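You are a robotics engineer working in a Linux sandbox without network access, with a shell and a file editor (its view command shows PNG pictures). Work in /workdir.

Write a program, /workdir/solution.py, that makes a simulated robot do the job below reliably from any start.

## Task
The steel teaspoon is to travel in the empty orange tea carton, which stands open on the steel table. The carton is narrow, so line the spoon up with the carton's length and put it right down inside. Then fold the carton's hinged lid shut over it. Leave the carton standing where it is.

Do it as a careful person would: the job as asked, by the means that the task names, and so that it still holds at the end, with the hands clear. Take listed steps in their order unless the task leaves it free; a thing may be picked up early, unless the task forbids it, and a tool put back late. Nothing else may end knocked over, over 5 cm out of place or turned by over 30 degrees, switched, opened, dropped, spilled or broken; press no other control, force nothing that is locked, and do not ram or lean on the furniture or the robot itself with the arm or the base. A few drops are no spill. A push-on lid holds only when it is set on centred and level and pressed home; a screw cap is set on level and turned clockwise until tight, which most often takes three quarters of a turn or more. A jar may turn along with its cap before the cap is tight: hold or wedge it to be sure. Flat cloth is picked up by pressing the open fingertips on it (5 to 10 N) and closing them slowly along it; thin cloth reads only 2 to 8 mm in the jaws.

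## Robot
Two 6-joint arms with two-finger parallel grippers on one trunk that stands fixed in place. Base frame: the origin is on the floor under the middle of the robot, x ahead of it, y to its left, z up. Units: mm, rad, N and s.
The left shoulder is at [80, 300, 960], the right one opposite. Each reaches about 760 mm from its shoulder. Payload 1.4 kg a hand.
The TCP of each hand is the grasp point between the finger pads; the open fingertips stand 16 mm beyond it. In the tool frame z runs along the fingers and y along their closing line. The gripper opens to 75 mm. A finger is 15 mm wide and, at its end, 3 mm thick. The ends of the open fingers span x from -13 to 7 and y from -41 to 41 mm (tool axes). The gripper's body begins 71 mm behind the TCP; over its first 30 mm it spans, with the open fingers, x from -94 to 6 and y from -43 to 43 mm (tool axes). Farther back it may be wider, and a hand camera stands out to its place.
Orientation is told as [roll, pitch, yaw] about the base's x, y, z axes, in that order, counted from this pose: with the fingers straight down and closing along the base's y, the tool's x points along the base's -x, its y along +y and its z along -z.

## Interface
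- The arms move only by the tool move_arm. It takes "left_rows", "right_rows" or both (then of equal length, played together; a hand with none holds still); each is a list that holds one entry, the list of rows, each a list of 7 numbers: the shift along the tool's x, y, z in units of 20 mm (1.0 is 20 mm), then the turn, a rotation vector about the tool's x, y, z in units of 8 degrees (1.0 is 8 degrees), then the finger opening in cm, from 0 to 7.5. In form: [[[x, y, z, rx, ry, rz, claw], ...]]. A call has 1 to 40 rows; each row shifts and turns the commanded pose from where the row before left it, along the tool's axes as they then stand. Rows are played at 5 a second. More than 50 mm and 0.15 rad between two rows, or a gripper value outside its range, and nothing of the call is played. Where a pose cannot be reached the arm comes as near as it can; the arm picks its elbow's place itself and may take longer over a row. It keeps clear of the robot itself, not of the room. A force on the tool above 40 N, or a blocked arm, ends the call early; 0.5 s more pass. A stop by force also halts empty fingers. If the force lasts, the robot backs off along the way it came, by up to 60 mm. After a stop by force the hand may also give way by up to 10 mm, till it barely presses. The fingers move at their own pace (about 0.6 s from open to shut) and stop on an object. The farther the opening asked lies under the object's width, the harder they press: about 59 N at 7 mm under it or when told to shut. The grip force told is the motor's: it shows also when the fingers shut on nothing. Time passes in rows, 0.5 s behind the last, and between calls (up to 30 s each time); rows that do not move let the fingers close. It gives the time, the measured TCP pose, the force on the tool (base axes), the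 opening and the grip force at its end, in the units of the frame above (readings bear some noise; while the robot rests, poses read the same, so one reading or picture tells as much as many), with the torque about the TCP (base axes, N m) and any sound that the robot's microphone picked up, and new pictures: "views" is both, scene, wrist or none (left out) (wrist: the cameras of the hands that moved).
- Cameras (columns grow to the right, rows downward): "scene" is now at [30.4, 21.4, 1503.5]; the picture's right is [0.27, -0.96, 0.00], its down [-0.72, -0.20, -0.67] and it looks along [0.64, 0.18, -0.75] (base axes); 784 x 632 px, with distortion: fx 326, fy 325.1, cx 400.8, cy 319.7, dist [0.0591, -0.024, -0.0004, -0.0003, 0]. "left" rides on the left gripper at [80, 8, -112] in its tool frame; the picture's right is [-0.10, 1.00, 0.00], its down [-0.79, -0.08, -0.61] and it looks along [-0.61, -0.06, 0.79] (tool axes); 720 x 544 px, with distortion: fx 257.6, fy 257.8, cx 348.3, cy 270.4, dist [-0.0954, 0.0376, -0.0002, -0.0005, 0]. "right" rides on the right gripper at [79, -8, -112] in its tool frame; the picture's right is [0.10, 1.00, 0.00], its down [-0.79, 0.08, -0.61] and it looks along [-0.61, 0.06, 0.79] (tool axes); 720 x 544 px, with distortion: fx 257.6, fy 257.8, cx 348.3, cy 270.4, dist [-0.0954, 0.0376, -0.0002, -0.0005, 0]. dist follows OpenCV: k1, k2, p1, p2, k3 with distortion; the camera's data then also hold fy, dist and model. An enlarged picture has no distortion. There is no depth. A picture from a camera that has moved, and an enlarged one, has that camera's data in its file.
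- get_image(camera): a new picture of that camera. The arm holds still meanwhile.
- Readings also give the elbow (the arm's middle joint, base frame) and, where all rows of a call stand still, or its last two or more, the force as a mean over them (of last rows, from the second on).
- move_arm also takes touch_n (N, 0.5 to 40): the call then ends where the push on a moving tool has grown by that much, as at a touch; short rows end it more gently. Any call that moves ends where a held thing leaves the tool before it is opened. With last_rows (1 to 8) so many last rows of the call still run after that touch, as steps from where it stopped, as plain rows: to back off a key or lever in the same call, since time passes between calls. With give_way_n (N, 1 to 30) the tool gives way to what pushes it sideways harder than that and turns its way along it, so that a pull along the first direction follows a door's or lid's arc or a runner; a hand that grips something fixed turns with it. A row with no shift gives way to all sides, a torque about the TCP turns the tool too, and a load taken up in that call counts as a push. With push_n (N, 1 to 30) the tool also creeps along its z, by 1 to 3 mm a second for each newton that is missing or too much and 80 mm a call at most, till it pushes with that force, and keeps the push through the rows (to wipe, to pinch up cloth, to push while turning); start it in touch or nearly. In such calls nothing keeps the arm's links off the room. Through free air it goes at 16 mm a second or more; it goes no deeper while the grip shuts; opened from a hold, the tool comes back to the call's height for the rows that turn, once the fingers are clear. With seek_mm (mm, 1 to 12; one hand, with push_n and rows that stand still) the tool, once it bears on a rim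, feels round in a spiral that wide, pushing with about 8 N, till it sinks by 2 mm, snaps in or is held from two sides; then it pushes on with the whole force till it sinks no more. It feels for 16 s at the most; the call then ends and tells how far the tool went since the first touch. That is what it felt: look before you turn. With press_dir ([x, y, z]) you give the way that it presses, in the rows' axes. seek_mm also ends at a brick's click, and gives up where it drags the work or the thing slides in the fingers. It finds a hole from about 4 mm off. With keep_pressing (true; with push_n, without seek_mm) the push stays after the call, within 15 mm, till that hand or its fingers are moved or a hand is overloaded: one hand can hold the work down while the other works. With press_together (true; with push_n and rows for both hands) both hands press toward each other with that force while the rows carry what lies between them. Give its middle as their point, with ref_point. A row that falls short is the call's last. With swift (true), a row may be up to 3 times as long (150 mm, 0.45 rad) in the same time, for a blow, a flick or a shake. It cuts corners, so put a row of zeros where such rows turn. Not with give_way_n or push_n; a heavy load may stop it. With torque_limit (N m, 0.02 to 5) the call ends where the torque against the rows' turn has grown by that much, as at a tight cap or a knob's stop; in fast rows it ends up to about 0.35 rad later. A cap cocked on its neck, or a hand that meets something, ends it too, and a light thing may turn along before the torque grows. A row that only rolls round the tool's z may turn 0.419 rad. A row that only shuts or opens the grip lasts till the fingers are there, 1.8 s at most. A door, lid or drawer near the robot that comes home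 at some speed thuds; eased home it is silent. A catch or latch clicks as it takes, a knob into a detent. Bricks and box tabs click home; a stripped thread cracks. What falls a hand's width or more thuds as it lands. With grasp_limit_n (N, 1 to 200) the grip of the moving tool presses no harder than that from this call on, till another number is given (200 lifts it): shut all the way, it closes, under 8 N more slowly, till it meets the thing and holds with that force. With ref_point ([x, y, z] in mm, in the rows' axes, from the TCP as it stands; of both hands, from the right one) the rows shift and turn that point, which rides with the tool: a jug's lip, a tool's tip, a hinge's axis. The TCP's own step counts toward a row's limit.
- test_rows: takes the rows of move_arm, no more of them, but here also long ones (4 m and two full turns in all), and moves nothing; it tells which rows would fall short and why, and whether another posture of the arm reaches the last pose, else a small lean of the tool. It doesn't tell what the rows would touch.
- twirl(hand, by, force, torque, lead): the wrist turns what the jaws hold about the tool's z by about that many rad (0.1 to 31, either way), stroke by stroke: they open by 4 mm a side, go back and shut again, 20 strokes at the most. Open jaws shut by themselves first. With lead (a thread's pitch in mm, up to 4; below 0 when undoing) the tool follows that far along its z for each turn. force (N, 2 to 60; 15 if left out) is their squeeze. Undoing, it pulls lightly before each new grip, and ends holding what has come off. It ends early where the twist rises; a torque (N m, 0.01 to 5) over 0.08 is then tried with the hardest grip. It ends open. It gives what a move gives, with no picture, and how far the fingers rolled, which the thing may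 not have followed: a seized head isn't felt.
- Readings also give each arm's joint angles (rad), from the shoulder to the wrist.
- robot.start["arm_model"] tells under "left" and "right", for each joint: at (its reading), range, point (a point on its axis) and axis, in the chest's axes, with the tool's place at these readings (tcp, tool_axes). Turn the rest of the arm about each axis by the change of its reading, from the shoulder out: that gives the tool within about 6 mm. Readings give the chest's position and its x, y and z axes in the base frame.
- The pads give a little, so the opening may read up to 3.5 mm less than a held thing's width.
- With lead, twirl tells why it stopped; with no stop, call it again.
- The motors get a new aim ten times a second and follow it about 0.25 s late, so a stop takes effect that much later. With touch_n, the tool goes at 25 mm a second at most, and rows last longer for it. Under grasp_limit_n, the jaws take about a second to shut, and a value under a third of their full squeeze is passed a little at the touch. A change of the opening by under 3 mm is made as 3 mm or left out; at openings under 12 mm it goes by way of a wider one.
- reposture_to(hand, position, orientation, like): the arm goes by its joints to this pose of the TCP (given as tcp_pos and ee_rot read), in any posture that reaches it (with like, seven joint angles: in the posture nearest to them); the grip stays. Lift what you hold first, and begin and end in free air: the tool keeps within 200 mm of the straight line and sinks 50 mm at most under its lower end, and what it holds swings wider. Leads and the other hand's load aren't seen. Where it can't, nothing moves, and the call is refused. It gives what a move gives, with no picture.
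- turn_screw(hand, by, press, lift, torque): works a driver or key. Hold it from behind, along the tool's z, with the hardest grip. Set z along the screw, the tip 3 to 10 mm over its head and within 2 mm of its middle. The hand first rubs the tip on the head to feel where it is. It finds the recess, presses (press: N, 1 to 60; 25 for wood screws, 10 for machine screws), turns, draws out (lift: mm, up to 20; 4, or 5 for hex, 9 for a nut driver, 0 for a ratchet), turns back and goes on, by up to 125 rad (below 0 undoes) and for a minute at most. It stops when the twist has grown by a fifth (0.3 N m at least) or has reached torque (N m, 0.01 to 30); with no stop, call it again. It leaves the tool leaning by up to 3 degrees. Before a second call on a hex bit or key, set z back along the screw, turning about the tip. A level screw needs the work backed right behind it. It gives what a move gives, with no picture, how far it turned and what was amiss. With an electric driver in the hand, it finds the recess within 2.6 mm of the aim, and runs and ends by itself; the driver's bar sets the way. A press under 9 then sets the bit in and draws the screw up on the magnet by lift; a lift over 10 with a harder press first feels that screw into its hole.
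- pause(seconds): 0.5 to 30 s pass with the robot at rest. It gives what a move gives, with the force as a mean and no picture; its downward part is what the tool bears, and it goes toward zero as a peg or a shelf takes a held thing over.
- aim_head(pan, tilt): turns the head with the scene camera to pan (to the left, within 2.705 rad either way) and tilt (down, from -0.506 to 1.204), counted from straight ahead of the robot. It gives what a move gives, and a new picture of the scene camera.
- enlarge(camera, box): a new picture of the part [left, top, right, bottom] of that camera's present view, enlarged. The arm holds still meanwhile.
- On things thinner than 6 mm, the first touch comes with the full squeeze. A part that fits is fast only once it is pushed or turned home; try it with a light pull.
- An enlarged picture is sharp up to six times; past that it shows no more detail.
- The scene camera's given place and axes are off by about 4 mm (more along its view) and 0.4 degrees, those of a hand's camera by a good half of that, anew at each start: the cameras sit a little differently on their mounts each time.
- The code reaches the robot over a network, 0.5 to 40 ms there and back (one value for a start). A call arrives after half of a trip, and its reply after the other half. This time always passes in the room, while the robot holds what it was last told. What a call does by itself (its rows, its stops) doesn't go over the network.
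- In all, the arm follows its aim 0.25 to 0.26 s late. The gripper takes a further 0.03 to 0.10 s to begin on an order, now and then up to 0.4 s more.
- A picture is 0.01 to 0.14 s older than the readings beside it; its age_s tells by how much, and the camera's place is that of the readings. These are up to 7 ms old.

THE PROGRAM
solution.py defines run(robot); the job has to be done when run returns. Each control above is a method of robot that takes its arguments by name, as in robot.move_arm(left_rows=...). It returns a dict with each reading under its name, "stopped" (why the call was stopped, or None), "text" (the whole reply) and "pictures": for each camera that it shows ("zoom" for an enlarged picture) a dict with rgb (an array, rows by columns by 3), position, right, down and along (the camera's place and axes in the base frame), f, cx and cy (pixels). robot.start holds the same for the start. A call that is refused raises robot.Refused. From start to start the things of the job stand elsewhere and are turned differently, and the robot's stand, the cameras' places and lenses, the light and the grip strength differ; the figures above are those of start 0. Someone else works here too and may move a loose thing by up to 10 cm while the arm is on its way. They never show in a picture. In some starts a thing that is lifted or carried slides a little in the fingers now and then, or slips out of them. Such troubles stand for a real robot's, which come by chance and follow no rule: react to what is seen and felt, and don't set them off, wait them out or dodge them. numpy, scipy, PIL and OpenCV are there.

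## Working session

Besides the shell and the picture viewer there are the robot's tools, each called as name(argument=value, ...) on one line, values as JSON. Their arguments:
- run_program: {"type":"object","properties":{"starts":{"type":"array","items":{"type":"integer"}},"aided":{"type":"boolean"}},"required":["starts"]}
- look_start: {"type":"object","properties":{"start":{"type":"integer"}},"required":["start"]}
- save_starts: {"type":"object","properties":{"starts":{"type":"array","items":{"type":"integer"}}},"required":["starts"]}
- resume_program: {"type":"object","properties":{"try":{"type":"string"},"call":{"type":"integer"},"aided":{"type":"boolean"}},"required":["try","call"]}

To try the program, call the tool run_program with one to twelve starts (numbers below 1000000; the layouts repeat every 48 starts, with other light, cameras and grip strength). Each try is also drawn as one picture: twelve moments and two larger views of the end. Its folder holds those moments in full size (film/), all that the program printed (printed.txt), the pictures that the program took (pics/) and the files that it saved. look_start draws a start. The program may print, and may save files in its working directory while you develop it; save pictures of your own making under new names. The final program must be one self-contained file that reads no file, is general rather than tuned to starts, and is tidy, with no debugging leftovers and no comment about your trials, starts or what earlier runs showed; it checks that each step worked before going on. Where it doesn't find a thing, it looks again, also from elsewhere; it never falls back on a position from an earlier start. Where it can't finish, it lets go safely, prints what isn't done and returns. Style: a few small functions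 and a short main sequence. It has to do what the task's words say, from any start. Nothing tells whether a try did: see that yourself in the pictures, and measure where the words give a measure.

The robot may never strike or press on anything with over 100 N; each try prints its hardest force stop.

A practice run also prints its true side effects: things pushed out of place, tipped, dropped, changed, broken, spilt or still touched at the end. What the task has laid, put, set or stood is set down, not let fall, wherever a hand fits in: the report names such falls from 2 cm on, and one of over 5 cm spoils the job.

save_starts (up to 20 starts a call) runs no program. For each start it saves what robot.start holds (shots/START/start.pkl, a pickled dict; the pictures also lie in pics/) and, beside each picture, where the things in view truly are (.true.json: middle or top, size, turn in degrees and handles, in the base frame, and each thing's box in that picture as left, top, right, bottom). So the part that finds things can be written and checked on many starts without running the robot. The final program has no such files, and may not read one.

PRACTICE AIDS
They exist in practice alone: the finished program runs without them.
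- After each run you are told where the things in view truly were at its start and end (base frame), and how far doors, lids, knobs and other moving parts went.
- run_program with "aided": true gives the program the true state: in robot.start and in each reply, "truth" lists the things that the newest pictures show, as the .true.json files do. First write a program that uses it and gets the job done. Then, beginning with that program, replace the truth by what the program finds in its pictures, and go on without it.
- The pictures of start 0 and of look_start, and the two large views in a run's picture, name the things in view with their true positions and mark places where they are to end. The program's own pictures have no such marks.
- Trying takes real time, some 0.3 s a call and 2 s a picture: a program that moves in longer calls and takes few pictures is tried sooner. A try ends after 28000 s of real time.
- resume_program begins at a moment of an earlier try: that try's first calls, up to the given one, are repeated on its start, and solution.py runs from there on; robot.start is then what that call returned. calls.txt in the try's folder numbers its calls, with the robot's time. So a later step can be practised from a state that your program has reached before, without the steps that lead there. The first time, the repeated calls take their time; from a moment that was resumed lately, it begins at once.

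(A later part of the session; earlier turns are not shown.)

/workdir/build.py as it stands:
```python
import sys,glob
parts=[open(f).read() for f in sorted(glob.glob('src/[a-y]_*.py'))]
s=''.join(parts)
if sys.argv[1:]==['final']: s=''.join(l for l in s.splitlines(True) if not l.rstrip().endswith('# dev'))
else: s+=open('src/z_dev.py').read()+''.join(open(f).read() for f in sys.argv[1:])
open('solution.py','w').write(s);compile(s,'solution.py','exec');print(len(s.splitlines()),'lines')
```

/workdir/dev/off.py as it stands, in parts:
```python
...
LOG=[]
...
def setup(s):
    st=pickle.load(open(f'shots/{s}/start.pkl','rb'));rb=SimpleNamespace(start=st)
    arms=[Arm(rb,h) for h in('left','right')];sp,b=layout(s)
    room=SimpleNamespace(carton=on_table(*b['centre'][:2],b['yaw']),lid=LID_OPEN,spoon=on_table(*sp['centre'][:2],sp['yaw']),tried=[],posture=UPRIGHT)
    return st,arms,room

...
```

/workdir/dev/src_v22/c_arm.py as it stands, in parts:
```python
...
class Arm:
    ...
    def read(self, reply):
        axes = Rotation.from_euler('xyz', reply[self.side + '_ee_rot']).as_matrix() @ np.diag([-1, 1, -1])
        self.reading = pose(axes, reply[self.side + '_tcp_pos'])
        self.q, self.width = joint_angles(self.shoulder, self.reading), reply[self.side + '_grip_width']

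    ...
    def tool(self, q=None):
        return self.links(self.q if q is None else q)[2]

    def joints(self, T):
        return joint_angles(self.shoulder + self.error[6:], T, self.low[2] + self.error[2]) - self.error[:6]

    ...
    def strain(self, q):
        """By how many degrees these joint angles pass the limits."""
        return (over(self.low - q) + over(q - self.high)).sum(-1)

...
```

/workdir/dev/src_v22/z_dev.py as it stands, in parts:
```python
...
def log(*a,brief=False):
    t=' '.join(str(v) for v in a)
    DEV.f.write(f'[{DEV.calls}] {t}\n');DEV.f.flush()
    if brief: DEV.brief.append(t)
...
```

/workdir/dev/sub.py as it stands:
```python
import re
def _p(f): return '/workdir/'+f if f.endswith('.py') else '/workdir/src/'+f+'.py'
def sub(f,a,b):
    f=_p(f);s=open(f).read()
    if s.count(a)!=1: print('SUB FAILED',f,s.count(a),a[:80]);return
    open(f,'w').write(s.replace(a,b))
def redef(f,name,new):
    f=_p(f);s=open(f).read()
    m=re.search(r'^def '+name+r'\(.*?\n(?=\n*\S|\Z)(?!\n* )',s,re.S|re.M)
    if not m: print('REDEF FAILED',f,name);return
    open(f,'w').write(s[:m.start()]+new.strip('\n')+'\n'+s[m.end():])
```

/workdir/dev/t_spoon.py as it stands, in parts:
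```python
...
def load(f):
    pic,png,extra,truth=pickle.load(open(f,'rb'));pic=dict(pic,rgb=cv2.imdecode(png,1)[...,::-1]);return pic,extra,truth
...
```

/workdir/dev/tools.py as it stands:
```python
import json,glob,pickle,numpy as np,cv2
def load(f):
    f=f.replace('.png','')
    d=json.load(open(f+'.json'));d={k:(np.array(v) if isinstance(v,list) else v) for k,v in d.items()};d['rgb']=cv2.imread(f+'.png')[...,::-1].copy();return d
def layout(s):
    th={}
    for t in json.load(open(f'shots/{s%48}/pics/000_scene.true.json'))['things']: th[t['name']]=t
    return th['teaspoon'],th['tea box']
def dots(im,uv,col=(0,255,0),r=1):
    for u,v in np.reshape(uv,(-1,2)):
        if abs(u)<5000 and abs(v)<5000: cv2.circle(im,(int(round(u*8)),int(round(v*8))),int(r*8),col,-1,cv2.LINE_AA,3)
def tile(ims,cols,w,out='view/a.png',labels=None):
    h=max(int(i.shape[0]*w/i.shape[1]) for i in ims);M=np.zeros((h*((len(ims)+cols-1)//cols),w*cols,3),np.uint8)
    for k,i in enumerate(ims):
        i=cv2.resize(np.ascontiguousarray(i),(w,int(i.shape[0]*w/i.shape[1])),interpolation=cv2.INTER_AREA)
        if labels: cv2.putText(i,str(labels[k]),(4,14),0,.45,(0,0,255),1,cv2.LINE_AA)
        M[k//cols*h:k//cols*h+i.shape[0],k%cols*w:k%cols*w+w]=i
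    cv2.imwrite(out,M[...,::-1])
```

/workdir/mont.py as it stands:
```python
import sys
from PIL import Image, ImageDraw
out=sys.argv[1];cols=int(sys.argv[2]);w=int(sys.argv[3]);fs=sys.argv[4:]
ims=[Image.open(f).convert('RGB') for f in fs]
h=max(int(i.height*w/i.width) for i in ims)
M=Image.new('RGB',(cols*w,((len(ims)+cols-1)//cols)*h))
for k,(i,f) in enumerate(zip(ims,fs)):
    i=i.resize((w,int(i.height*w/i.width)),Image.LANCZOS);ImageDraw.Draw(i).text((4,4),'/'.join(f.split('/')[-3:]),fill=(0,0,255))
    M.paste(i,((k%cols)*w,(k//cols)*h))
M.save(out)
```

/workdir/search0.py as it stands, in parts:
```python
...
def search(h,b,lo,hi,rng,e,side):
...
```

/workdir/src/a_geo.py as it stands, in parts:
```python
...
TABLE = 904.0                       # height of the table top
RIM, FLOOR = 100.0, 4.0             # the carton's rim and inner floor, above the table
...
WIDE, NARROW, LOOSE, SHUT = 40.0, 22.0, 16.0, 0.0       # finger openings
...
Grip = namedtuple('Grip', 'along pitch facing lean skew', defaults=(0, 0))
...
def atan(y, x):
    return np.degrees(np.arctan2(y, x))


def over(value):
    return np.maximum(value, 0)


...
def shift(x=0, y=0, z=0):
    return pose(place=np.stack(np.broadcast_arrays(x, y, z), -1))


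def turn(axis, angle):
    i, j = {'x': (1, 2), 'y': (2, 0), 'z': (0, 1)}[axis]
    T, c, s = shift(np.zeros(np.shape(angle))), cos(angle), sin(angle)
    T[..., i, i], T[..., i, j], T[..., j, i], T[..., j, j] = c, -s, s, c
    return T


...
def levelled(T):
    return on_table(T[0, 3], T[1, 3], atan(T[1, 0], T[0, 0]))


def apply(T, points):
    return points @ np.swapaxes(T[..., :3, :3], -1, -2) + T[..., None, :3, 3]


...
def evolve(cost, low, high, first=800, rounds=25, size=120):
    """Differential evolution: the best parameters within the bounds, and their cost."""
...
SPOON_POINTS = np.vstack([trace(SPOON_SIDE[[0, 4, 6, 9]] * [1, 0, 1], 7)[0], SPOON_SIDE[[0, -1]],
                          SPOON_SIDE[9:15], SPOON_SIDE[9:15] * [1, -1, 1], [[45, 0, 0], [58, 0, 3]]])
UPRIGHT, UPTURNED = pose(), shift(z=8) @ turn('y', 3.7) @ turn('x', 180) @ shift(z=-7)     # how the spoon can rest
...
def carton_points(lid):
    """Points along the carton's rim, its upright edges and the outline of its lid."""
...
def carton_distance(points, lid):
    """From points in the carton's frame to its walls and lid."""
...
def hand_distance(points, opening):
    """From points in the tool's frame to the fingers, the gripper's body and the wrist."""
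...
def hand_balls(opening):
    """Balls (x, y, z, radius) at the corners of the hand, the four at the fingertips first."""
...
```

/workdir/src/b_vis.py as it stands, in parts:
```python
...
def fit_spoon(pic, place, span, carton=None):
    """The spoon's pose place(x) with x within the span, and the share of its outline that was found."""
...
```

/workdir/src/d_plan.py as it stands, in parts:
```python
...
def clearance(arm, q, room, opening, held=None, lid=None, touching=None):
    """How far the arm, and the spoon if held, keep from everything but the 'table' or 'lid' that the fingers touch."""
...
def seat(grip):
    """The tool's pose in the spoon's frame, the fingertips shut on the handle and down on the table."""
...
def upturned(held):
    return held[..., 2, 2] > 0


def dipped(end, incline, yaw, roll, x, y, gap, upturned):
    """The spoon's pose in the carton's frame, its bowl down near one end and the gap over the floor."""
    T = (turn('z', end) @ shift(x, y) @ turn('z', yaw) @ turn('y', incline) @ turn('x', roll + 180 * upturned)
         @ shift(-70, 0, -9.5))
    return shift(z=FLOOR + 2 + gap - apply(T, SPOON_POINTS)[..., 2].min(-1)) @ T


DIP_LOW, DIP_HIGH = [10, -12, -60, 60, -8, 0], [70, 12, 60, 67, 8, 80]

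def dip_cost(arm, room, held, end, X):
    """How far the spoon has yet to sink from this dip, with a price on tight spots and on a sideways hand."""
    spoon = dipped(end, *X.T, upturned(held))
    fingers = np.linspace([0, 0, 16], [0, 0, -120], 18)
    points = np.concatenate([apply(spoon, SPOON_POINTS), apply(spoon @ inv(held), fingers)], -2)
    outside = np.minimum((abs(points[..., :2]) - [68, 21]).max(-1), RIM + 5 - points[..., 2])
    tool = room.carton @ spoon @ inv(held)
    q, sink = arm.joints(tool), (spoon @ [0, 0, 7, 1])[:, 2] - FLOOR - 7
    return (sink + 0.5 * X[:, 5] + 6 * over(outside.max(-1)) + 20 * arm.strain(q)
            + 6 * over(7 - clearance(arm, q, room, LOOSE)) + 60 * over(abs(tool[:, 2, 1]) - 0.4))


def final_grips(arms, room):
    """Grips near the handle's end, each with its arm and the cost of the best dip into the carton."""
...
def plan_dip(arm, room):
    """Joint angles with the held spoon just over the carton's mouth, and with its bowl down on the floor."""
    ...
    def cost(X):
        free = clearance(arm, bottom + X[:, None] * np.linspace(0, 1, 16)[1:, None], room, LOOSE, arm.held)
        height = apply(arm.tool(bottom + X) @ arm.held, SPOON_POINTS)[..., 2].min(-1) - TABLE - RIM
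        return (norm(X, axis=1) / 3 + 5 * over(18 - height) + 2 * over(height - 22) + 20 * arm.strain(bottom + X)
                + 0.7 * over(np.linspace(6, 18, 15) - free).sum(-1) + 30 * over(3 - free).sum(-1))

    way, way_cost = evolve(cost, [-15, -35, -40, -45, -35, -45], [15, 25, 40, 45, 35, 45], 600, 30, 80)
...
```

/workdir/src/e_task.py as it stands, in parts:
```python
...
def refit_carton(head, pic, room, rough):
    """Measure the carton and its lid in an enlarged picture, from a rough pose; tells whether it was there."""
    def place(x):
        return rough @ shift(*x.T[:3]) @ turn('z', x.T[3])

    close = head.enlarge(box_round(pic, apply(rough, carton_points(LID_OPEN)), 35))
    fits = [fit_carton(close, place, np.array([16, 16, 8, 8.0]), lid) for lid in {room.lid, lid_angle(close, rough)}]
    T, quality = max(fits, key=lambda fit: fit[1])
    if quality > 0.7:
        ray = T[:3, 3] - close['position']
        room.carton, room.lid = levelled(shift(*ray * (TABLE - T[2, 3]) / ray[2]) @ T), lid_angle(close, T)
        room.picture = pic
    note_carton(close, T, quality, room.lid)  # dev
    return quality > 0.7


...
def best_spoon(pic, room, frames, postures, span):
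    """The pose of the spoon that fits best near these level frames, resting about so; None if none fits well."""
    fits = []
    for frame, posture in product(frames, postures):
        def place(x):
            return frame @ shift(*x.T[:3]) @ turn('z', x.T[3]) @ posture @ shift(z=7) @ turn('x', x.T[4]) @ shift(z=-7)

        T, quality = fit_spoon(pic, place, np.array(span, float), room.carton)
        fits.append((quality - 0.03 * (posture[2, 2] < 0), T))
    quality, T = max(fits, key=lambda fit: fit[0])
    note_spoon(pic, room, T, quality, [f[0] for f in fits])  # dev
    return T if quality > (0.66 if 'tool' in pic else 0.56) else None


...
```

```bash
cd /workdir && awk -F'[][]' '$2>=82 && $2<=96' runs/023_start11/log.txt | cut -c1-200; grep -h "left the tool" runs/02[23]_*/log.txt | grep ' mv ' | sed -E 's/stopped in row ([0-9]+).*measured one/row \1/' | cut -c1-150; ls runs/023_start11/film runs/023_start11/pics | head -40; sed -n '86,89p' runs/023_start11/calls.txt
```

```text
[82]    mv l 2 [450.0, 71.0, 922.0] miss [0.2, -0.0, 5.7] 0.3 F [-5.0, 3.0, 1.0] w 22.0  
[82] touch [0.2, -0.0, -0.2] tool axes [0.3, -0.4, 0.2, 0.4, 0.3, -0.0]
[83]    mv l 7 [449.0, 71.0, 921.0] miss [-0.4, -0.0, 5.2] 0.1 F [3.0, -1.0, 5.0] w 8.0  
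[84]    mv l 8 [451.0, 70.0, 974.0] miss [0.4, -1.0, -11.9] 1.7 F [3.0, -1.0, 0.0] w 8.0  
[84] width 8.0
[87] hold o17 q0.86 w 8.0 [-1.0, 0.6, 0.1, -0.7, 0.3, 1.3] nominal err [2.3, -2.1, 0.7] yaw -0.8 tilt est 4 true 5 | fit err [0.1, -3.0, 0.4] yaw 0.5 tilt est 5 true 5
[87] DIP 46/11
[87] 0 [49.0, 2.0, 11.0, 67.0, -4.0, 0.0] clear [6.0, 8.0, 9.0, 10.0, 13.0, 16.0, 17.0]
[88]    mv l 20 [459.0, 101.0, 1146.0] miss [-76.9, -0.7, -2.3] 41.8 F [-0.0, 0.0, 0.0] w 0.0 stopped in row 8 (left hand): the held thing left the tool; the commanded pose is now the measured one ['h
[88] STOP stopped in row 8 (left hand): the held thing left the tool; the commanded pose is now the measured one
[88] ! the spoon slipped
[89]    mv l 16 [325.0, 296.0, 1186.0] miss [2.3, 0.1, 0.7] 0.5 F [2.0, -0.0, 3.0] w 0.0  
[91] carton o18 q0.31 lid 105.0 [542.4, 108.8, 908.4] [-6.2, 45.2, 4.4, 0.0, 0.0, 15.1]
[92] carton o19 q0.97 lid 105.0 [594.2, 101.9, 900.4] [-4.0, -7.0, -3.6, 0.0, 0.0, 0.2]
[94] spoon head o20 q0.37 [0.31, 0.37] [515.2, -576.8] err [-1.6, -712.3, 1.0] yaw -145.1 tilt est 172 true 5
[95] spoon head o21 q0.80 [0.8, 0.46] [516.8, 138.0] err [2.4, 1.7, -0.0] yaw 0.0 tilt est 5 true 5
[95] (dir 93 best 53 n1501) [467.0, -38.0]
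[95] STAGE 88 l f180 s1 p-40 l-14 k0
[96]    mv l 3 [325.0, 295.0, 1186.0] miss [1.9, 0.0, 0.4] 0.4 F [1.0, 1.0, 2.0] w 39.9  
[347]    mv l 2 [749.0, 76.0, 1085.0] miss [1.4, 1.3, -3.4] 0.4 F [2.0, -1.0, 1.0] w 0.0 row 2 
[90]    mv l 9 [471.0, 34.0, 947.0] miss [1.2, 0.2, -37.9] 4.6 F [0.0, -1.0, -0.0] w 0.0 row 6 
[109]    mv l 9 [471.0, 36.0, 936.0] miss [0.9, -1.1, -47.5] 5.7 F [1.0, -0.0, -0.0] w 0.0 row 4 
[129]    mv l 9 [483.0, 30.0, 962.0] miss [0.7, -0.5, -23.4] 2.8 F [1.0, -0.0, -2.0] w 0.0 row 7 
[279]    mv l 24 [508.0, 36.0, 1081.0] miss [-110.7, 11.3, -62.3] 60.7 F [-0.0, -1.0, 0.0] w 0.0 row 6 
[329]    mv r 9 [480.0, -136.0, 965.0] miss [-1.8, -2.4, -20.9] 0.2 F [1.0, 1.0, 0.0] w 0.0 row 9 
[353]    mv r 29 [579.0, 73.0, 1174.0] miss [-18.9, -16.7, 42.2] 15.9 F [1.0, 0.0, 2.0] w 0.0 row 26 ['heard: thud']
[88]    mv l 20 [459.0, 101.0, 1146.0] miss [-76.9, -0.7, -2.3] 41.8 F [-0.0, 0.0, 0.0] w 0.0 row 8 ['heard: thud']
[114]    mv l 8 [516.0, 135.0, 976.0] miss [1.4, 0.3, -9.6] 1.3 F [-3.0, 2.0, -1.0] w 0.0 row 8 
[177]    mv r 23 [477.0, 20.0, 1026.0] miss [-109.6, -91.8, -116.1] 50.5 F [2.0, 1.0, 1.0] w 0.0 row 4 
[90]    mv r 20 [526.0, -63.0, 1062.0] miss [-89.0, -120.0, -76.2] 78.4 F [-2.0, -1.0, -1.0] w 0.0 row 5 
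[147]    mv r 10 [490.0, -82.0, 1140.0] miss [-0.5, -2.3, 0.2] 0.6 F [1.0, 0.0, 2.0] w 0.0 row 10 ['heard: thud']
[182]    mv r 8 [613.0, -119.0, 972.0] miss [0.6, 1.5, -13.3] 1.3 F [1.0, 0.0, 0.0] w 0.0 row 8 
[248]    mv r 9 [596.0, -251.0, 961.0] miss [0.2, 0.7, -23.9] 2.8 F [-4.0, -1.0, -1.0] w 0.0 row 8 
[296]    mv r 9 [549.0, -271.0, 976.0] miss [1.1, 1.1, -10.6] 1.4 F [1.0, -1.0, -1.0] w 0.0 row 9 
[351]    mv r 17 [554.0, -145.0, 1035.0] miss [-42.2, -226.7, -96.3] 44.9 F [-0.0, 0.0, 0.0] w 0.0 row 5 
[71]    mv r 16 [586.0, -57.0, 987.0] miss [-0.2, -2.6, 3.9] 0.5 F [1.0, 2.0, 1.0] w 1.0 row 16 
runs/023_start11/film:
00_0s.png
01_33s.png
02_59s.png
03_110s.png
04_139s.png
05_189s.png
06_247s.png
07_294s.png
08_347s.png
09_361s.png
10_397s.png
11_425s.png

runs/023_start11/pics:
000_left.json
000_left.png
000_right.json
000_right.png
000_scene.json
000_scene.png
004_scene.json
004_scene.png
005_zoom.json
005_zoom.png
009_left.json
009_left.png
010_zoom.json
010_zoom.png
014_left.json
014_left.png
015_zoom.json
015_zoom.png
019_left.json
019_left.png
020_zoom.json
020_zoom.png
025_right.json
025_right.png
026_zoom.json
86 145.7 s get_image
87 145.8 s enlarge
88 149.9 s move_arm
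89 153.7 s move_arm
```

```bash
cd /workdir && python mont.py view/a.png 3 520 runs/023_start11/o47_carton.jpg runs/023_start47/o32_carton.jpg runs/022_start39/o68_carton.jpg; grep -h 'carton o' runs/0[12][0-9]_*/log.txt | grep -E 'lid (0|1.5|3)\.?' | awk '{print $4}' | sort | tr '\n' ' '
```

```text
q0.23 q0.31 q0.31 q0.32 q0.71 q0.75 q0.76 q0.78 q0.78 q0.78 q0.78 q0.78 q0.78 q0.78 q0.78 q0.78 q0.79 q0.79 q0.79 q0.79 q0.79 q0.79 q0.79 q0.79 q0.79 q0.79 q0.79 q0.79 q0.79 q0.79 q0.79 q0.79 q0.79 q0.79 q0.79 q0.79 q0.80 q0.80 q0.81 q0.81 q0.81 q0.83 q0.84 q0.84 q0.84 q0.84 q0.84 q0.84 q0.84 q0.84 q0.84 q0.84 q0.84 q0.84 q0.84 q0.84 q0.84 q0.84 q0.84 q0.84 q0.85 q0.85 q0.85 q0.85 q0.85 q0.85 q0.85 q0.85 q0.85 q0.85 q0.85 q0.85 q0.85 q0.85 q0.85 q0.86 q0.86 q0.86 q0.86 q0.86 q0.87 q0.88 q0.88 q0.88 q0.88 q0.88 q0.88 q0.88 q0.88 q0.88 q0.88 q0.88 q0.88 q0.88 q0.89 q0.89 q0.89 q0.89 q0.89 q0.89 q0.89 q0.89 q0.89 q0.89 q0.89 q0.89 q0.89 q0.89 q0.89 q0.89 q0.89 q0.89 q0.89 q0.89 q0.89 q0.89 q0.89 q0.89 q0.90 q0.90 q0.90 q0.90 q0.90 q0.90 q0.90 q0.90 q0.90 q0.90 q0.90 q0.90 q0.90 q0.90 q0.90 q0.90 q0.90 q0.90 q0.90 q0.90 q0.90 q0.90 q0.90 q0.90 q0.91 q0.91 q0.91 q0.91 q0.92 q0.94 q0.94 q0.94 q0.94 q0.94 q0.94 q0.94 q0.94 q0.94 q0.95 q0.95 q0.95 q0.95 q0.95 q0.95 q0.95 q0.96 q0.96 q0.96 q0.96 q0.96 q0.96 q0.96 q0.96 q0.96 q0.96 q0.96 q0.96 q0.96 q0.97 q0.97 q0.97 q0.97 q0.97 q0.97 q0.97 q0.97 q0.98 q0.98 q0.98 q0.98 q0.98 q0.98 q0.99 q0.99 q0.99 q0.99 q0.99 q0.99 q1.00 q1.00 q1.00 q1.00 q1.00 q1.00 q1.00 q1.00 q1.00 q1.00 q1.00 
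```

View /workdir/view/a.png

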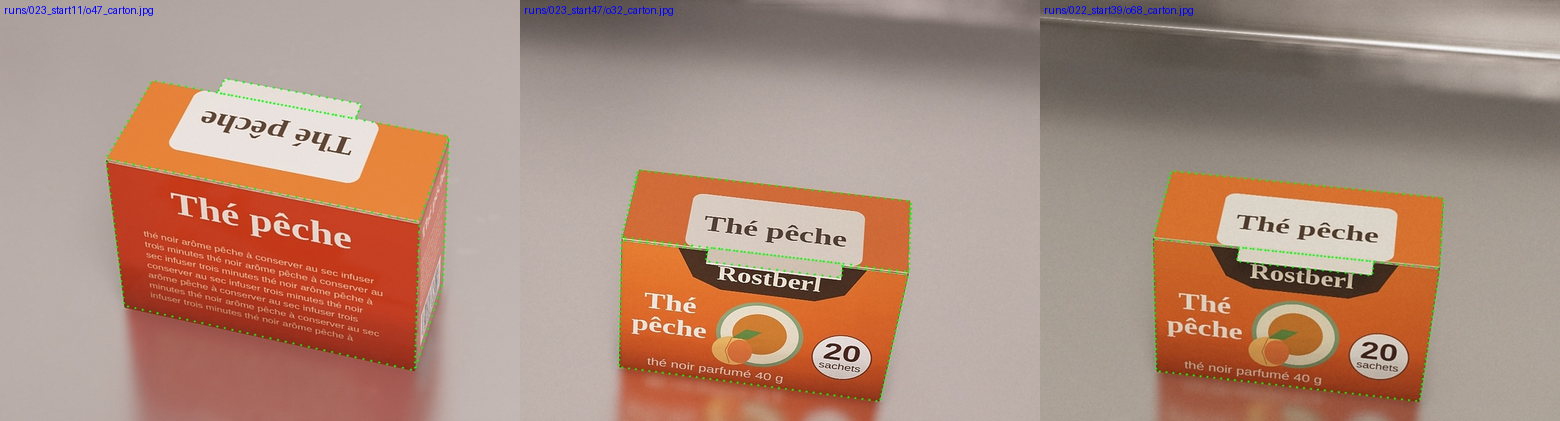

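```bash
cd /workdir && grep -h 'carton o' runs/0[12][0-9]_*/log.txt | awk '$4<"q0.76" && $4>"q0.35"{print $4,$6,$(NF-5),$(NF-4),$NF}' | sort | tr '\n' ';' ; echo; cat dev/t_spoon.py | head -30
cat > dev/t_post.py <<'E'
exec(open('dev/off.py').read())
import glob,re
from multiprocessing import Pool
def one(a):
    f,true=a
    meta,png,extra,truth=pickle.load(open(f,'rb'));pic=dict(meta,rgb=cv2.imdecode(png,1)[...,::-1].copy())
    T=extra['T'];frame=levelled(T@shift(z=7));out=[]
    for posture in (UPRIGHT,UPTURNED):
        def place(x): return frame @ shift(*x.T[:3]) @ turn('z', x.T[3]) @ posture @ shift(z=7) @ turn('x', x.T[4]) @ shift(z=-7)
        S,q=fit_spoon(pic,place,np.array([25,18,5 if 'tool' in pic else .1,14,20 if posture is UPRIGHT else 6.]),extra['carton']);out.append(q)
    eye=apply(inv(frame),pic['position'][None])[0]
    d=(out[0]-out[1])*(1 if true<90 else -1)
    return d,f"{f[5:]} true {true} q {out[0]:.2f} {out[1]:.2f} eye {eye.round()}"
jobs=[]
for f in sorted(glob.glob('runs/02[2-9]_*/log.txt')):
    for l in open(f):
        m=re.search(r'spoon '+sys.argv[1]+r' o(\d+) q(\S+) \[[^,\]]*'+(r',[^,\]]*' if sys.argv[1]=='head' else '')+r'\].*true (\d+)',l)
        if m and float(m[2])>0.6: jobs.append((f[:-7]+f'd{m[1]}_spoon.pkl',int(m[3])))
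with Pool(2) as p: R=sorted(p.map(one,jobs))
print(len(R),np.round([r[0] for r in R],2))
for r in R[:8]: print(f'{r[0]:.2f}',r[1])
E
python dev/t_post.py wrist; python dev/t_post.py head
```

```text
q0.71 0.0 [-4.5, -6.4, -0.8];q0.75 0.0 [4.9, 5.5, 0.4];
import sys,glob,pickle,time
exec(''.join(open(f'src/{f}.py').read() for f in('a_geo','b_vis')))
if len(sys.argv)>1 and sys.argv[1].endswith('.py'): exec(open(sys.argv[1]).read())
from multiprocessing import Pool
cv2.setNumThreads(1)
def load(f):
    pic,png,extra,truth=pickle.load(open(f,'rb'));pic=dict(pic,rgb=cv2.imdecode(png,1)[...,::-1]);return pic,extra,truth
def tp(t): return on_table(*t['centre'][:2],t['yaw'])
ZS=globals().get('ZS',0.01)
def fit(pic,frame,posture,carton,roll=18):
    def place(x): return frame@shift(*x.T[:3])@turn('z',x.T[3])@posture@shift(z=7)@turn('x',x.T[4])@shift(z=-7)
    return fit_spoon(pic,place,np.array([25,18,ZS if 'tool' in pic else 0.01,14,roll]),carton)
def one(f):
    pic,extra,truth=load(f)
    if 'teaspoon' not in truth or 'tea box' not in truth: return
    t=truth['teaspoon'];S=extra['carton']@inv(tp(truth['tea box']))@tp(t)
    r=np.random.default_rng(len(f)+int(f[-12:-10]));up=(t.get('tilt') or 0)>90
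    if norm(S[:2,3]-extra['carton'][:2,3])<50 and t['centre'][2]>912: return
    if norm(S[:2,3]-extra['T'][:2,3])>30:
        if norm(S[:2,3]-extra['T'][:2,3])<100: return
        return f,'false',max(fit(pic,levelled(extra['T']),p,extra['carton'])[1] for p in(UPRIGHT,UPTURNED)),0,0,0,0
    start=S@shift(*r.uniform(-6,6,2))@turn('z',r.uniform(-4,4))
    T,q=fit(pic,start,UPTURNED if up else UPRIGHT,extra['carton'])
    q2=fit(pic,start,UPRIGHT if up else UPTURNED,extra['carton'])[1]
    c=(inv(S)@T@[0,0,7,1])[:3]-[0,0,7];yaw=atan(*(inv(S)@T)[1::-1,0])
    if '-v' in sys.argv:
        im=np.ascontiguousarray(pic['rgb'][...,::-1])
        for u,v in project(pic,apply(T,SPOON_OUTLINE[0])): cv2.circle(im,(int(u*8),int(v*8)),8,(0,255,0),-1,cv2.LINE_AA,3)
        cv2.imwrite('view/s_'+f[5:-10].replace('/','_').replace('start','')+'.jpg',im)
    return f,'wrist' if 'tool' in pic else 'head',q,q2,c,yaw,abs(np.degrees(np.arccos(T[2,2]))-(t.get('tilt') or 0))
71 [-0.07 -0.03 -0.02  0.01  0.02  0.02  0.03  0.03  0.03  0.03  0.05  0.05
  0.06  0.07  0.08  0.08  0.08  0.09  0.1   0.1   0.1   0.11  0.11  0.11
  0.11  0.12  0.13  0.14  0.14  0.14  0.14  0.15  0.15  0.15  0.15  0.15
  0.15  0.16  0.17  0.17  0.17  0.19  0.22  0.22  0.22  0.23  0.23  0.24
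  0.24  0.26  0.26  0.26  0.26  0.26  0.27  0.27  0.28  0.28  0.29  0.29
  0.3   0.31  0.32  0.34  0.34  0.35  0.35  0.36  0.36  0.41  0.44]
-0.07 022_start22/d27_spoon.pkl true 5 q 0.78 0.85 eye [-63. -23. 215.]
-0.03 023_start33/d11_spoon.pkl true 0 q 0.87 0.90 eye [-59.  46. 207.]
-0.02 022_start22/d23_spoon.pkl true 13 q 0.81 0.83 eye [ -4. -33. 209.]
0.01 022_start22/d19_spoon.pkl true 18 q 0.89 0.88 eye [-51. -31. 212.]
0.02 023_start33/d29_spoon.pkl true 5 q 0.81 0.79 eye [-149.  -25.  185.]
0.02 022_start24/d19_spoon.pkl true 0 q 0.75 0.73 eye [ 92. -25. 195.]
0.03 023_start47/d25_spoon.pkl true 13 q 0.87 0.85 eye [ 88.  49. 167.]
0.03 023_start39/d47_spoon.pkl true 0 q 0.82 0.79 eye [-140.   -3.  168.]
70 [-0.03 -0.    0.01  0.03  0.06  0.06  0.08  0.09  0.12  0.12  0.12  0.13
  0.14  0.14  0.14  0.15  0.15  0.16  0.17  0.17  0.17  0.19  0.19  0.19
  0.19  0.21  0.21  0.21  0.21  0.22  0.22  0.22  0.22  0.23  0.24  0.24
  0.24  0.25  0.25  0.25  0.25  0.26  0.26  0.27  0.27  0.28  0.28  0.28
  0.28  0.29  0.29  0.29  0.29  0.31  0.32  0.32  0.33  0.33  0.33  0.34
  0.34  0.34  0.36  0.37  0.39  0.39  0.45  0.46  0.46  0.48]
-0.03 023_start33/d39_spoon.pkl true 13 q 0.75 0.77 eye [-297.  313.  607.]
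-0.00 023_start39/d41_spoon.pkl true 13 q 0.70 0.70 eye [-136.  568.  608.]
0.01 023_start39/d29_spoon.pkl true 5 q 0.73 0.72 eye [-657.  349.  608.]
0.03 022_start39/d17_spoon.pkl true 13 q 0.64 0.61 eye [-579.  469.  608.]
0.06 023_start39/d09_spoon.pkl true 0 q 0.61 0.55 eye [-611.  424.  608.]
0.06 022_start39/d13_spoon.pkl true 0 q 0.66 0.60 eye [-600.  441.  608.]
0.08 023_start39/d49_spoon.pkl true 5 q 0.74 0.66 eye [-401. -409.  608.]
0.09 023_start41/d16_spoon.pkl true 5 q 0.78 0.69 eye [-511. -127.  619.]
```

```bash
cd /workdir && python - <<'E'
exec(open('dev/sub.py').read())
sub('e_task',"quality - 0.03 * (posture[2, 2] < 0)","quality - 0.07 * (posture[2, 2] < 0) * (len(postures) > 1)")
sub('e_task',"    if quality > 0.7:\n        ray =","    if quality > 0.6:\n        ray =")
sub('e_task',"    return quality > 0.7\n","    return quality > 0.6\n")
sub('d_plan','''def dip_cost(arm''','''def overhang(points):
    """How far these points in the carton's frame reach out of its mouth, where they are under the rim."""
    return over(np.minimum((abs(points[..., :2]) - [68, 21]).max(-1), RIM + 5 - points[..., 2]).max(-1))


def dip_cost(arm''')
sub('d_plan','''    outside = np.minimum((abs(points[..., :2]) - [68, 21]).max(-1), RIM + 5 - points[..., 2])
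''','')
sub('d_plan',"6 * over(outside.max(-1))","6 * overhang(points)")
sub('d_plan','''        free = clearance(arm, bottom + X[:, None] * np.linspace(0, 1, 16)[1:, None], room, LOOSE, arm.held)
        height = apply(arm.tool(bottom + X) @ arm.held, SPOON_POINTS)[..., 2].min(-1) - TABLE - RIM
        return (norm(X, axis=1) / 3 + 5 * over(18 - height) + 2 * over(height - 22) + 20 * arm.strain(bottom + X)
                + 0.7 * over(np.linspace(6, 18, 15) - free).sum(-1) + 30 * over(3 - free).sum(-1))
''','''        Q = bottom + X[:, None] * np.linspace(0, 1, 16)[1:, None]
        free = clearance(arm, Q, room, LOOSE, arm.held)
        spoon = apply(inv(room.carton) @ arm.tool(Q) @ arm.held, SPOON_POINTS)
        height = spoon[:, -1, :, 2].min(-1) - RIM
        return (norm(X, axis=1) / 3 + 5 * over(18 - height) + 2 * over(height - 22) + 20 * arm.strain(bottom + X)
                + (0.7 * over(np.linspace(6, 18, 15) - free) + 30 * over(3 - free) + overhang(spoon)).sum(-1))
''')
E
cat > dev/t_dip.py <<'E'
exec(open('dev/off.py').read())
from multiprocessing import Pool
def note_dip(arm,room,x,c,end,way,wc,bottom): LOG.append(f"{c:.0f}/{wc:.0f}")
def one(s):
    LOG.clear();t=time.time()
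    st,arms,room=setup(s);grips=final_grips(arms,room);r=np.random.default_rng(s)
    grips.sort(key=lambda g:g[2]);out=[]
    for arm,g,c in [grips[k] for k in r.integers(0,min(len(grips),14),5)]:
        post=UPTURNED if r.random()<.25 else shift(z=7)@turn('x',r.uniform(-10,10))@shift(z=-7)
        arm.held=inv(seat(g))@post
        try: plan_dip(arm,room)
        except Setback: LOG[-1]+='!'
        out.append(f"{arm.side[0]}{g.pitch}{'U' if post is UPTURNED else ''}:{c:.0f}>{LOG[-1]}")
    return f"{s} "+' '.join(out)+f' {time.time()-t:.0f}s'
with Pool(2) as p:
    for r in p.imap(one,[int(a) for a in sys.argv[1:]] or range(48)): print(r)
E
python build.py; python dev/t_dip.py
```

```text
1336 lines
0 l8U:92>106/6 l-24:88>79/967! r-24:88>82/940! r40:69>69/58 r32:71>70/232 11s
1 l32:72>64/15 r40:81>73/14 l-8:85>91/7 l-16U:91>96/3 r24:56>55/11 10s
2 l16U:52>44/5 l0:45>43/4 r8U:43>48/6 l-8U:48>49/5 r-16:48>46/7 11s
3 l40:84>80/182 r24:51>50/7 r8U:53>57/4 r0:57>56/10 r8:53>53/5 11s
4 r24U:86>86/904! r8:92>94/697! l-40:91>86/931! l-24:59>59/6 r8:92>95/796! 11s
5 l16:49>48/5 l24:51>50/7 l-8U:35>41/5 l24U:51>50/4 l-40:43>38/12 11s
6 r-24:58>57/4 l8:59>48/10 l8:59>49/27 l24U:54>52/12 l-32U:60>70/4 10s
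7 l-24U:50>40/18 r0:40>40/6 l-32U:42>36/20 r-8:45>48/11 r0:40>43/5 10s
8 l-32:87>93/545! r32:59>54/7 r0:58>58/5 l-24:90>80/982! r8:57>56/9 10s
9 l-24:45>42/4 r0:53>52/4 l-40:54>48/3 l16:44>49/3 l-40U:42>47/7 10s
10 l-32U:79>70/7 l-16:91>88/961! r24:50>49/5 r0:46>47/6 l16:87>84/679! 10s
11 l0U:48>52/7 l0U:48>52/14 l-24:65>55/29 l-40U:60>61/6 l-16:61>54/68 10s
12 r32U:55>55/4 r-40:46>39/73 l-32:58>58/8 l-32:58>59/5 r-8U:39>44/8 10s
13 l24:51>53/3 l24:51>51/11 r0U:50>53/4 r0:50>50/4 l-32:38>41/9 10s
14 l16:47>50/4 l-32:61>55/6 l32:55>57/3 l-40:49>45/6 l-24U:46>48/9 10s
15 r24U:53>52/11 r16:48>48/6 r16:48>47/10 l24:52>52/4 l-32:39>48/5 10s
16 r-8:46>49/5 r-8U:46>50/5 r0:48>41/12 l-16U:46>48/4 l24:48>51/5 10s
17 r24:89>92/511! r16:99>94/518! l32:54>56/8 l24U:55>57/8 l0:60>60/8 10s
18 l-32U:48>35/12 l-40:41>41/6 l-32:35>38/12 r0:46>46/4 l-32:48>36/11 10s
19 r24U:54>56/5 l8:48>43/4 l0:47>48/4 r8:56>56/5 l8:48>41/5 10s
20 l-8:50>49/5 r8U:44>39/5 r8U:44>40/12 l16:48>46/7 l-8:50>54/5 10s
21 l8U:58>60/10 r16:92>84/836! l0:59>59/12 r24:87>80/735! l40U:67>63/5 11s
22 r16:53>54/3 l16:45>49/6 r8:51>53/4 l8:40>44/5 r-8U:56>58/4 11s
23 l-24U:39>42/5 l-40:53>47/13 l-16U:47>44/7 l8U:49>43/5 l-32:45>40/4 11s
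24 l24:52>47/10 l-24:51>51/7 l-40U:63>57/20 l24:52>50/4 l-40:63>58/216 11s
25 l-24:60>60/10 l24U:53>50/3 r0:97>98/676! l8U:47>50/6 l0U:54>54/7 11s
26 r0:47>46/4 r-8:44>41/11 r-16U:44>46/4 l-32:43>48/5 r-40:44>44/5 11s
27 l-8:40>42/12 l24:51>47/5 l-40U:43>44/4 l-16:44>44/4 r0:53>48/12 11s
28 l-16U:54>58/4 r-16U:56>58/5 l16:50>43/5 r32:57>57/3 r-16:56>56/3 11s
29 r8:49>42/9 r-8U:36>39/5 l16:47>45/6 r-40U:47>43/5 r16U:44>46/4 11s
30 r16:45>45/8 r0:48>47/8 r-16U:67>61/4 r-24:58>57/8 r-16:57>54/5 11s
31 l-40:49>41/12 r0U:53>57/6 l-8U:46>39/14 l-24U:39>41/14 l24:49>50/5 11s
32 r0:48>44/9 l-40:38>32/17 r0:48>44/10 l8:44>39/13 l-16:41>34/7 10s
33 l32:56>54/10 l24:52>47/8 r-8:52>54/3 r32:54>55/3 r-40U:56>63/7 10s
34 r16:45>48/7 r16:45>46/7 r8:46>42/14 r-32:90>83/923! r8:46>44/5 10s
35 l-8:38>39/10 l-16U:43>39/8 l24:51>48/4 l0:43>41/5 r8:52>50/16 10s
36 l-40:45>46/5 l16:43>45/9 l-40:45>46/9 l-40U:45>48/4 l-8:47>33/16 10s
37 r16:47>52/8 l24:54>47/7 r-8U:53>56/5 l24U:54>51/7 l16U:47>49/4 10s
38 l0:41>35/7 l-32U:50>50/20 l-16:42>42/8 l0:41>36/7 l-32U:44>54/7 10s
39 l-40:54>55/7 r8:52>52/4 l24U:50>51/6 r8:52>49/3 l16:52>46/49 9s
40 l-16U:46>49/5 l-24:51>40/5 l-8:36>36/10 l24:48>50/5 l-32U:45>50/5 10s
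41 l-40:60>59/5 l32:67>65/13 l-16:64>52/13 l-32:62>56/12 l-40:60>59/5 10s
42 l16:88>86/751! l-32:108>106/721! l32:102>91/674! r32:98>105/803! r32:98>92/562! 9s
43 l-8:46>48/6 l0U:47>45/9 l16:45>44/5 r-40:39>42/6 r-16:46>40/10 9s
44 r8:52>48/6 l8:44>39/8 l32:54>53/4 l-16:45>46/6 r8:52>50/11 10s
45 r0:53>55/4 l0:48>47/3 r16:50>50/6 l-40:48>49/4 l-40:48>47/7 9s
46 l16:51>46/3 l-32U:61>54/6 l-8:47>45/4 l-16:47>49/4 l16:51>50/4 9s
47 l8U:47>51/3 l16:53>51/3 l-24U:53>55/3 l16:53>51/13 r0U:53>54/3 9s
```

```bash
cd /workdir && cat > dev/t_dip2.py <<'E'
exec(open('dev/off.py').read())
from multiprocessing import Pool
def one(s):
    st,arms,room=setup(s);out=[]
    for arm, facing, pitch in product(arms, (0, 180), range(-40, 41, 8)):
        plans = [(*evolve(lambda X: dip_cost(arm, room, inv(seat(Grip(X[:, 0], pitch, facing))), end, X[:, 1:]),
                        [-58] + DIP_LOW, [-35] + DIP_HIGH, 500, 30, 60),end) for end in (0, 180)]
        x, least,end = min(plans, key=lambda plan: plan[1])
        held=inv(seat(Grip(x[0], pitch, facing)));spoon=dipped(end,*x[1:],False);tool=room.carton@spoon@inv(held);q=arm.joints(tool)
        pts=np.concatenate([apply(spoon, SPOON_POINTS), apply(spoon @ inv(held), np.linspace([0, 0, 16], [0, 0, -120], 18))], -2)
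        out.append((least,f"{least:.0f} {arm.side[0]} f{facing} p{pitch} e{end} {x.round()} oh {overhang(pts):.1f} str {arm.strain(q):.1f} clr {clearance(arm,q,room,LOOSE):.1f} side {tool[2,1]:.2f}"))
    out.sort()
    return f'{s} {room.carton[:2,3]} {atan(room.carton[1,0],room.carton[0,0]):.0f}\n'+'\n'.join(o[1] for o in out[:int(sys.argv[1])])
with Pool(2) as p:
    for r in p.imap(one,[int(a) for a in sys.argv[2:]]): print(r)
E
python dev/t_dip2.py 12 42 4
```

```text
42 [709.  45.] 86
80 r f0 p24 e180 [-50.  65.  12.  36.  67.  -4.   0.] oh 0.0 str 0.0 clr 3.2 side -0.25
83 l f0 p24 e0 [-50.  65. -12. -35.  62.   5.   0.] oh 0.0 str 0.0 clr 3.0 side 0.24
88 l f0 p16 e0 [-58.  55. -12. -60.  63.   8.   0.] oh 0.0 str 0.0 clr 2.0 side 0.50
88 r f0 p16 e180 [-40.  68.  11.  38.  66.  -6.   2.] oh 0.0 str 0.0 clr 2.7 side -0.23
99 l f0 p0 e0 [-36.  70. -10. -41.  64.   6.   1.] oh 0.0 str 0.0 clr 0.8 side 0.23
100 r f0 p0 e180 [-58.  50.  12.  60.  67.  -8.   0.] oh 0.0 str 0.0 clr -0.0 side -0.55
100 l f0 p8 e0 [-58.  47. -10. -56.  67.   5.   0.] oh 0.0 str 0.0 clr -0.4 side 0.56
108 l f0 p32 e0 [-58.  64. -12. -44.  67.  -4.  11.] oh 0.0 str 0.0 clr 1.2 side 0.30
109 l f180 p-24 e180 [-58.  25.  -2.  54.  62.   7.  10.] oh 0.0 str 0.0 clr -0.7 side 0.74
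110 r f0 p8 e180 [-48.  68.  12.  49.  66.   4.   1.] oh 0.0 str 0.0 clr -1.2 side -0.28
110 l f180 p-32 e180 [-58.  40.  10.  60.  60.   3.   5.] oh 0.0 str 0.1 clr -0.3 side 0.67
112 l f180 p-40 e180 [-51.  32.  -3.  59.  66.   0.   0.] oh 0.0 str 0.0 clr -2.8 side 0.72
4 [625.  86.] 136
44 l f0 p8 e0 [-58.  46.  -4.   4.  66.  -8.   0.] oh 0.0 str 0.0 clr 7.4 side -0.04
52 l f0 p24 e0 [-58.  57.  -3.   8.  67.  -7.   0.] oh 0.0 str 0.0 clr 7.6 side -0.07
53 l f0 p-8 e0 [-38.  57.   2.  10.  61.   0.   0.] oh 0.0 str 0.0 clr 7.8 side -0.09
53 l f0 p0 e0 [-42.  55. -12.   5.  63.  -8.   2.] oh 0.0 str 0.0 clr 8.5 side -0.05
54 l f0 p32 e0 [-58.  59. -12.   9.  62.  -8.   1.] oh 0.0 str 0.0 clr 7.0 side -0.08
57 l f0 p16 e0 [-56.  64.  12.  28.  67.   8.   0.] oh 0.0 str 0.0 clr 12.5 side -0.21
58 l f0 p-16 e0 [-46.  66.   0.  10.  65.   4.   0.] oh 0.0 str 0.0 clr 7.1 side -0.07
59 l f0 p-24 e0 [-58.  69.   5.  -6.  67.  -2.   0.] oh 0.0 str 0.0 clr 8.7 side 0.04
68 l f0 p40 e0 [-58.  47.  -3.  10.  61.  -7.  16.] oh 0.0 str 0.0 clr 7.0 side -0.12
86 l f180 p-32 e180 [-56.  26.  -1.  46.  62.   7.   0.] oh 0.0 str 0.0 clr -0.3 side 0.64
87 r f0 p16 e0 [-43.  70. -12. -46.  60.  -4.   0.] oh 0.0 str 0.0 clr 2.5 side 0.25
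88 r f0 p24 e0 [-56.  70.  -6. -39.  62.   3.   0.] oh 0.0 str 0.0 clr 2.4 side 0.22
```

```bash
cd /workdir && cat > dev/t_dip3.py <<'E'
exec(open('dev/off.py').read())
from multiprocessing import Pool
def parts(arm,q,room,opening):
    tool=arm.tool(q);balls=hand_balls(opening);loc=apply(inv(room.carton)@tool,balls[:,:3])
    a=carton_distance(loc,room.lid)-balls[:,3];P=carton_points(room.lid);e=apply(inv(tool)@room.carton,P);b=hand_distance(e,opening)
    return f"ball{a.argmin()} {a.min():.1f} edge {P[b.argmin()].round()} at {e[b.argmin()].round()} {b.min():.1f}"
def one(a):
    s,side,facing=a
    st,arms,room=setup(s);arm=arms[side];out=[]
    for end in (0,180):
        x,least=evolve(lambda X: dip_cost(arm, room, inv(seat(Grip(X[:, 0], X[:,1], facing))), end, X[:, 2:]),[-58,-48] + DIP_LOW, [-20,48] + DIP_HIGH, 6000, 120, 150)
        held=inv(seat(Grip(x[0], x[1], facing)));spoon=dipped(end,*x[2:],False);tool=room.carton@spoon@inv(held);q=arm.joints(tool)
        out.append(f"{s} {least:.0f} {arm.side[0]} f{facing} e{end} {x.round()} q {q.round()} z {(spoon@inv(held))[:3,2].round(2)} {parts(arm,q,room,LOOSE)}")
    return '\n'.join(out)
with Pool(2) as p:
    for r in p.imap(one,list(product([int(a) for a in sys.argv[1:]],(0,1),(0,180)))): print(r)
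E
python dev/t_dip3.py 42; python - <<'E'
import sys;sys.path.insert(0,'/workdir/dev')
import os;os.chdir('/workdir')
from tools import *
print([(s,[round(v) for v in layout(s)[1]['centre'][:2]],round(layout(s)[1]['yaw'])) for s in range(48) if layout(s)[1]['centre'][0]>640])
E
```

```text
42 86 l f0 e0 [-58.  21.  56.  -6. -60.  63.   8.   2.] q [-17.  46.  80. -39.  29.  28.] z [-0.67 -0.74  0.04] ball12 2.7 edge [ -6.  29. 100.] at [  9. -13.  -4.] 2.6
42 134 l f0 e180 [-39.  15.  63. -12.  58.  62.  -8.   0.] q [-33.  60.  54. -24. -51. -22.] z [ 0.38 -0.92  0.  ] ball8 5.9 edge [-33.  47. 166.] at [-56. -23. -45.] -5.7
42 144 l f180 e0 [-56.   1.  22. -12. -60.  64.  -8.  40.] q [ -20.   51.   59.    7.    8. -112.] z [-0.38 -0.81 -0.45] ball13 1.2 edge [-54.  29. 100.] at [ 7.  7. -3.] 1.4
42 114 l f180 e180 [-44. -38.  26.  -2.  57.  66.   6.  10.] q [-18.  63.  27.  42.  13. 104.] z [-0.4  -0.64 -0.65] ball11 -0.1 edge [ 12.  29. 100.] at [-42.  11. -26.] -1.2
42 155 r f0 e0 [-58. -48.  20.  -7. -60.  62.  -2.  38.] q [ 17.  63.  29.  34. -14.  89.] z [ 0.52 -0.64 -0.57] ball6 2.6 edge [-75.  34. 121.] at [  5.   7. -29.] 1.0
42 86 r f0 e180 [-56.  21.  58.   6.  60.  62.  -8.   2.] q [ 28.  54.  67. -33. -10. -27.] z [ 0.67 -0.74  0.05] ball13 2.6 edge [  6.  29. 100.] at [ 9. 15. -3.] 2.5
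42 155 r f180 e0 [-54. -31.  15.  -6. -60.  67.  -2.  45.] q [ 31.  64.  27.  33.  11. -81.] z [ 0.31 -0.78 -0.55] ball6 1.9 edge [-75.  43. 153.] at [  7. -31. -58.] 1.3
42 182 r f180 e180 [-48.  10.  12.  11.  60.  61.  -4.  66.] q [ 31.  67.  27.  22.   5. 112.] z [ 0.43 -0.79 -0.44] ball7 0.5 edge [ 60.  29. 100.] at [ 6. -7. 10.] 0.5
[(1, [668, 157], 45), (17, [761, 46], 151), (21, [725, 6], 139), (25, [650, 70], 150), (42, [709, 45], 86), (46, [651, 207], -112), (47, [644, 63], -97)]
```

```bash
cd /workdir && python - <<'E'
exec(open('dev/sub.py').read())
redef('d_plan','dip_cost','''
def dip_cost(arm, room, held, end, X):
    """How far the spoon has yet to sink from this dip, with a price on tight spots and on a sideways hand."""
    spoon = dipped(end, *X.T, upturned(held))
    fingers = apply(spoon @ inv(held), np.linspace([0, 0, 16], [0, 0, -104], 25))
    through = over(8 - carton_distance(fingers, room.lid).min(-1)) + overhang(fingers) / 3
    tool = room.carton @ spoon @ inv(held)
    q, sink = arm.joints(tool), (spoon @ [0, 0, 7, 1])[:, 2] - FLOOR - 7
    return (sink + 0.5 * X[:, 5] + 6 * overhang(apply(spoon, SPOON_POINTS)) + 20 * (through + arm.strain(q))
            + 6 * over(7 - clearance(arm, q, room, LOOSE)) + 60 * over(abs(tool[:, 2, 1]) - 0.4))
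''')
E
sed -i 's/\[-58,-48\] + DIP_LOW, \[-20,48\] + DIP_HIGH/[-62,-48,10,-18,-90,58,-14,0], [-20,48,72,18,90,67,14,80]/' dev/t_dip3.py; python dev/t_dip3.py 42
```

```text
42 122 l f0 e0 [-62.   1.  72.  18. -40.  61.  -6.  40.] q [-16.  56.  32.  16.  19.  16.] z [-0.5  -0.84 -0.22] ball13 15.2 edge [ 22.  47. 167.] at [ 11. -37. -46.] 7.2
42 130 l f0 e180 [-62. -19.  72.  -3.  88.  58. -11.  45.] q [-25.  55.  28.  25. -12. -23.] z [-0.13 -0.94 -0.31] ball8 20.9 edge [ 14.  47. 167.] at [ 13.  32. -30.] 8.7
42 200 l f180 e0 [-61. -15.  11. -18. -90.  58.  14.  75.] q [ -30.   43.   91.  -41.  -23. -102.] z [-0.05 -1.   -0.05] ball1 7.0 edge [-75.  37. 129.] at [ 14. -12.  24.] 8.5
42 186 l f180 e180 [-60. -46.  45.  16.  73.  59.  -5.  58.] q [-25.  51.  34.  47.  -6. 112.] z [-0.17 -0.74 -0.65] ball7 4.9 edge [ 45.  47. 166.] at [  7. -12.  -9.] 1.0
42 134 r f0 e0 [-62. -38.  30.   9. -90.  58.  14.  48.] q [ 16.  64.  28.  18. -22.  57.] z [ 0.65 -0.69 -0.31] ball12 11.1 edge [-75.  44. 157.] at [ 13.  21. -48.] 7.1
42 130 r f0 e180 [-62.  15.  72.  -3.  26.  66.  -4.  46.] q [ 18.  62.  30.  -2. -40.  -8.] z [ 0.88 -0.48 -0.01] ball12 16.0 edge [-48.  46. 163.] at [ 13.  30. -34.] 7.3
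42 172 r f180 e0 [-62. -48.  10.  18. -83.  58.  -1.  80.] q [  14.   66.   34.    7.  -45. -104.] z [ 0.89 -0.41 -0.21] ball6 8.0 edge [-75.  44. 157.] at [-74. -29. -41.] 7.0
42 199 r f180 e180 [-62. -21.  10.  18.  90.  63. -13.  75.] q [ 42.  61.  55. -21.  49. 104.] z [-0.05 -1.   -0.07] ball0 7.0 edge [ 75.  34. 121.] at [17.  4. 26.] 11.5
```

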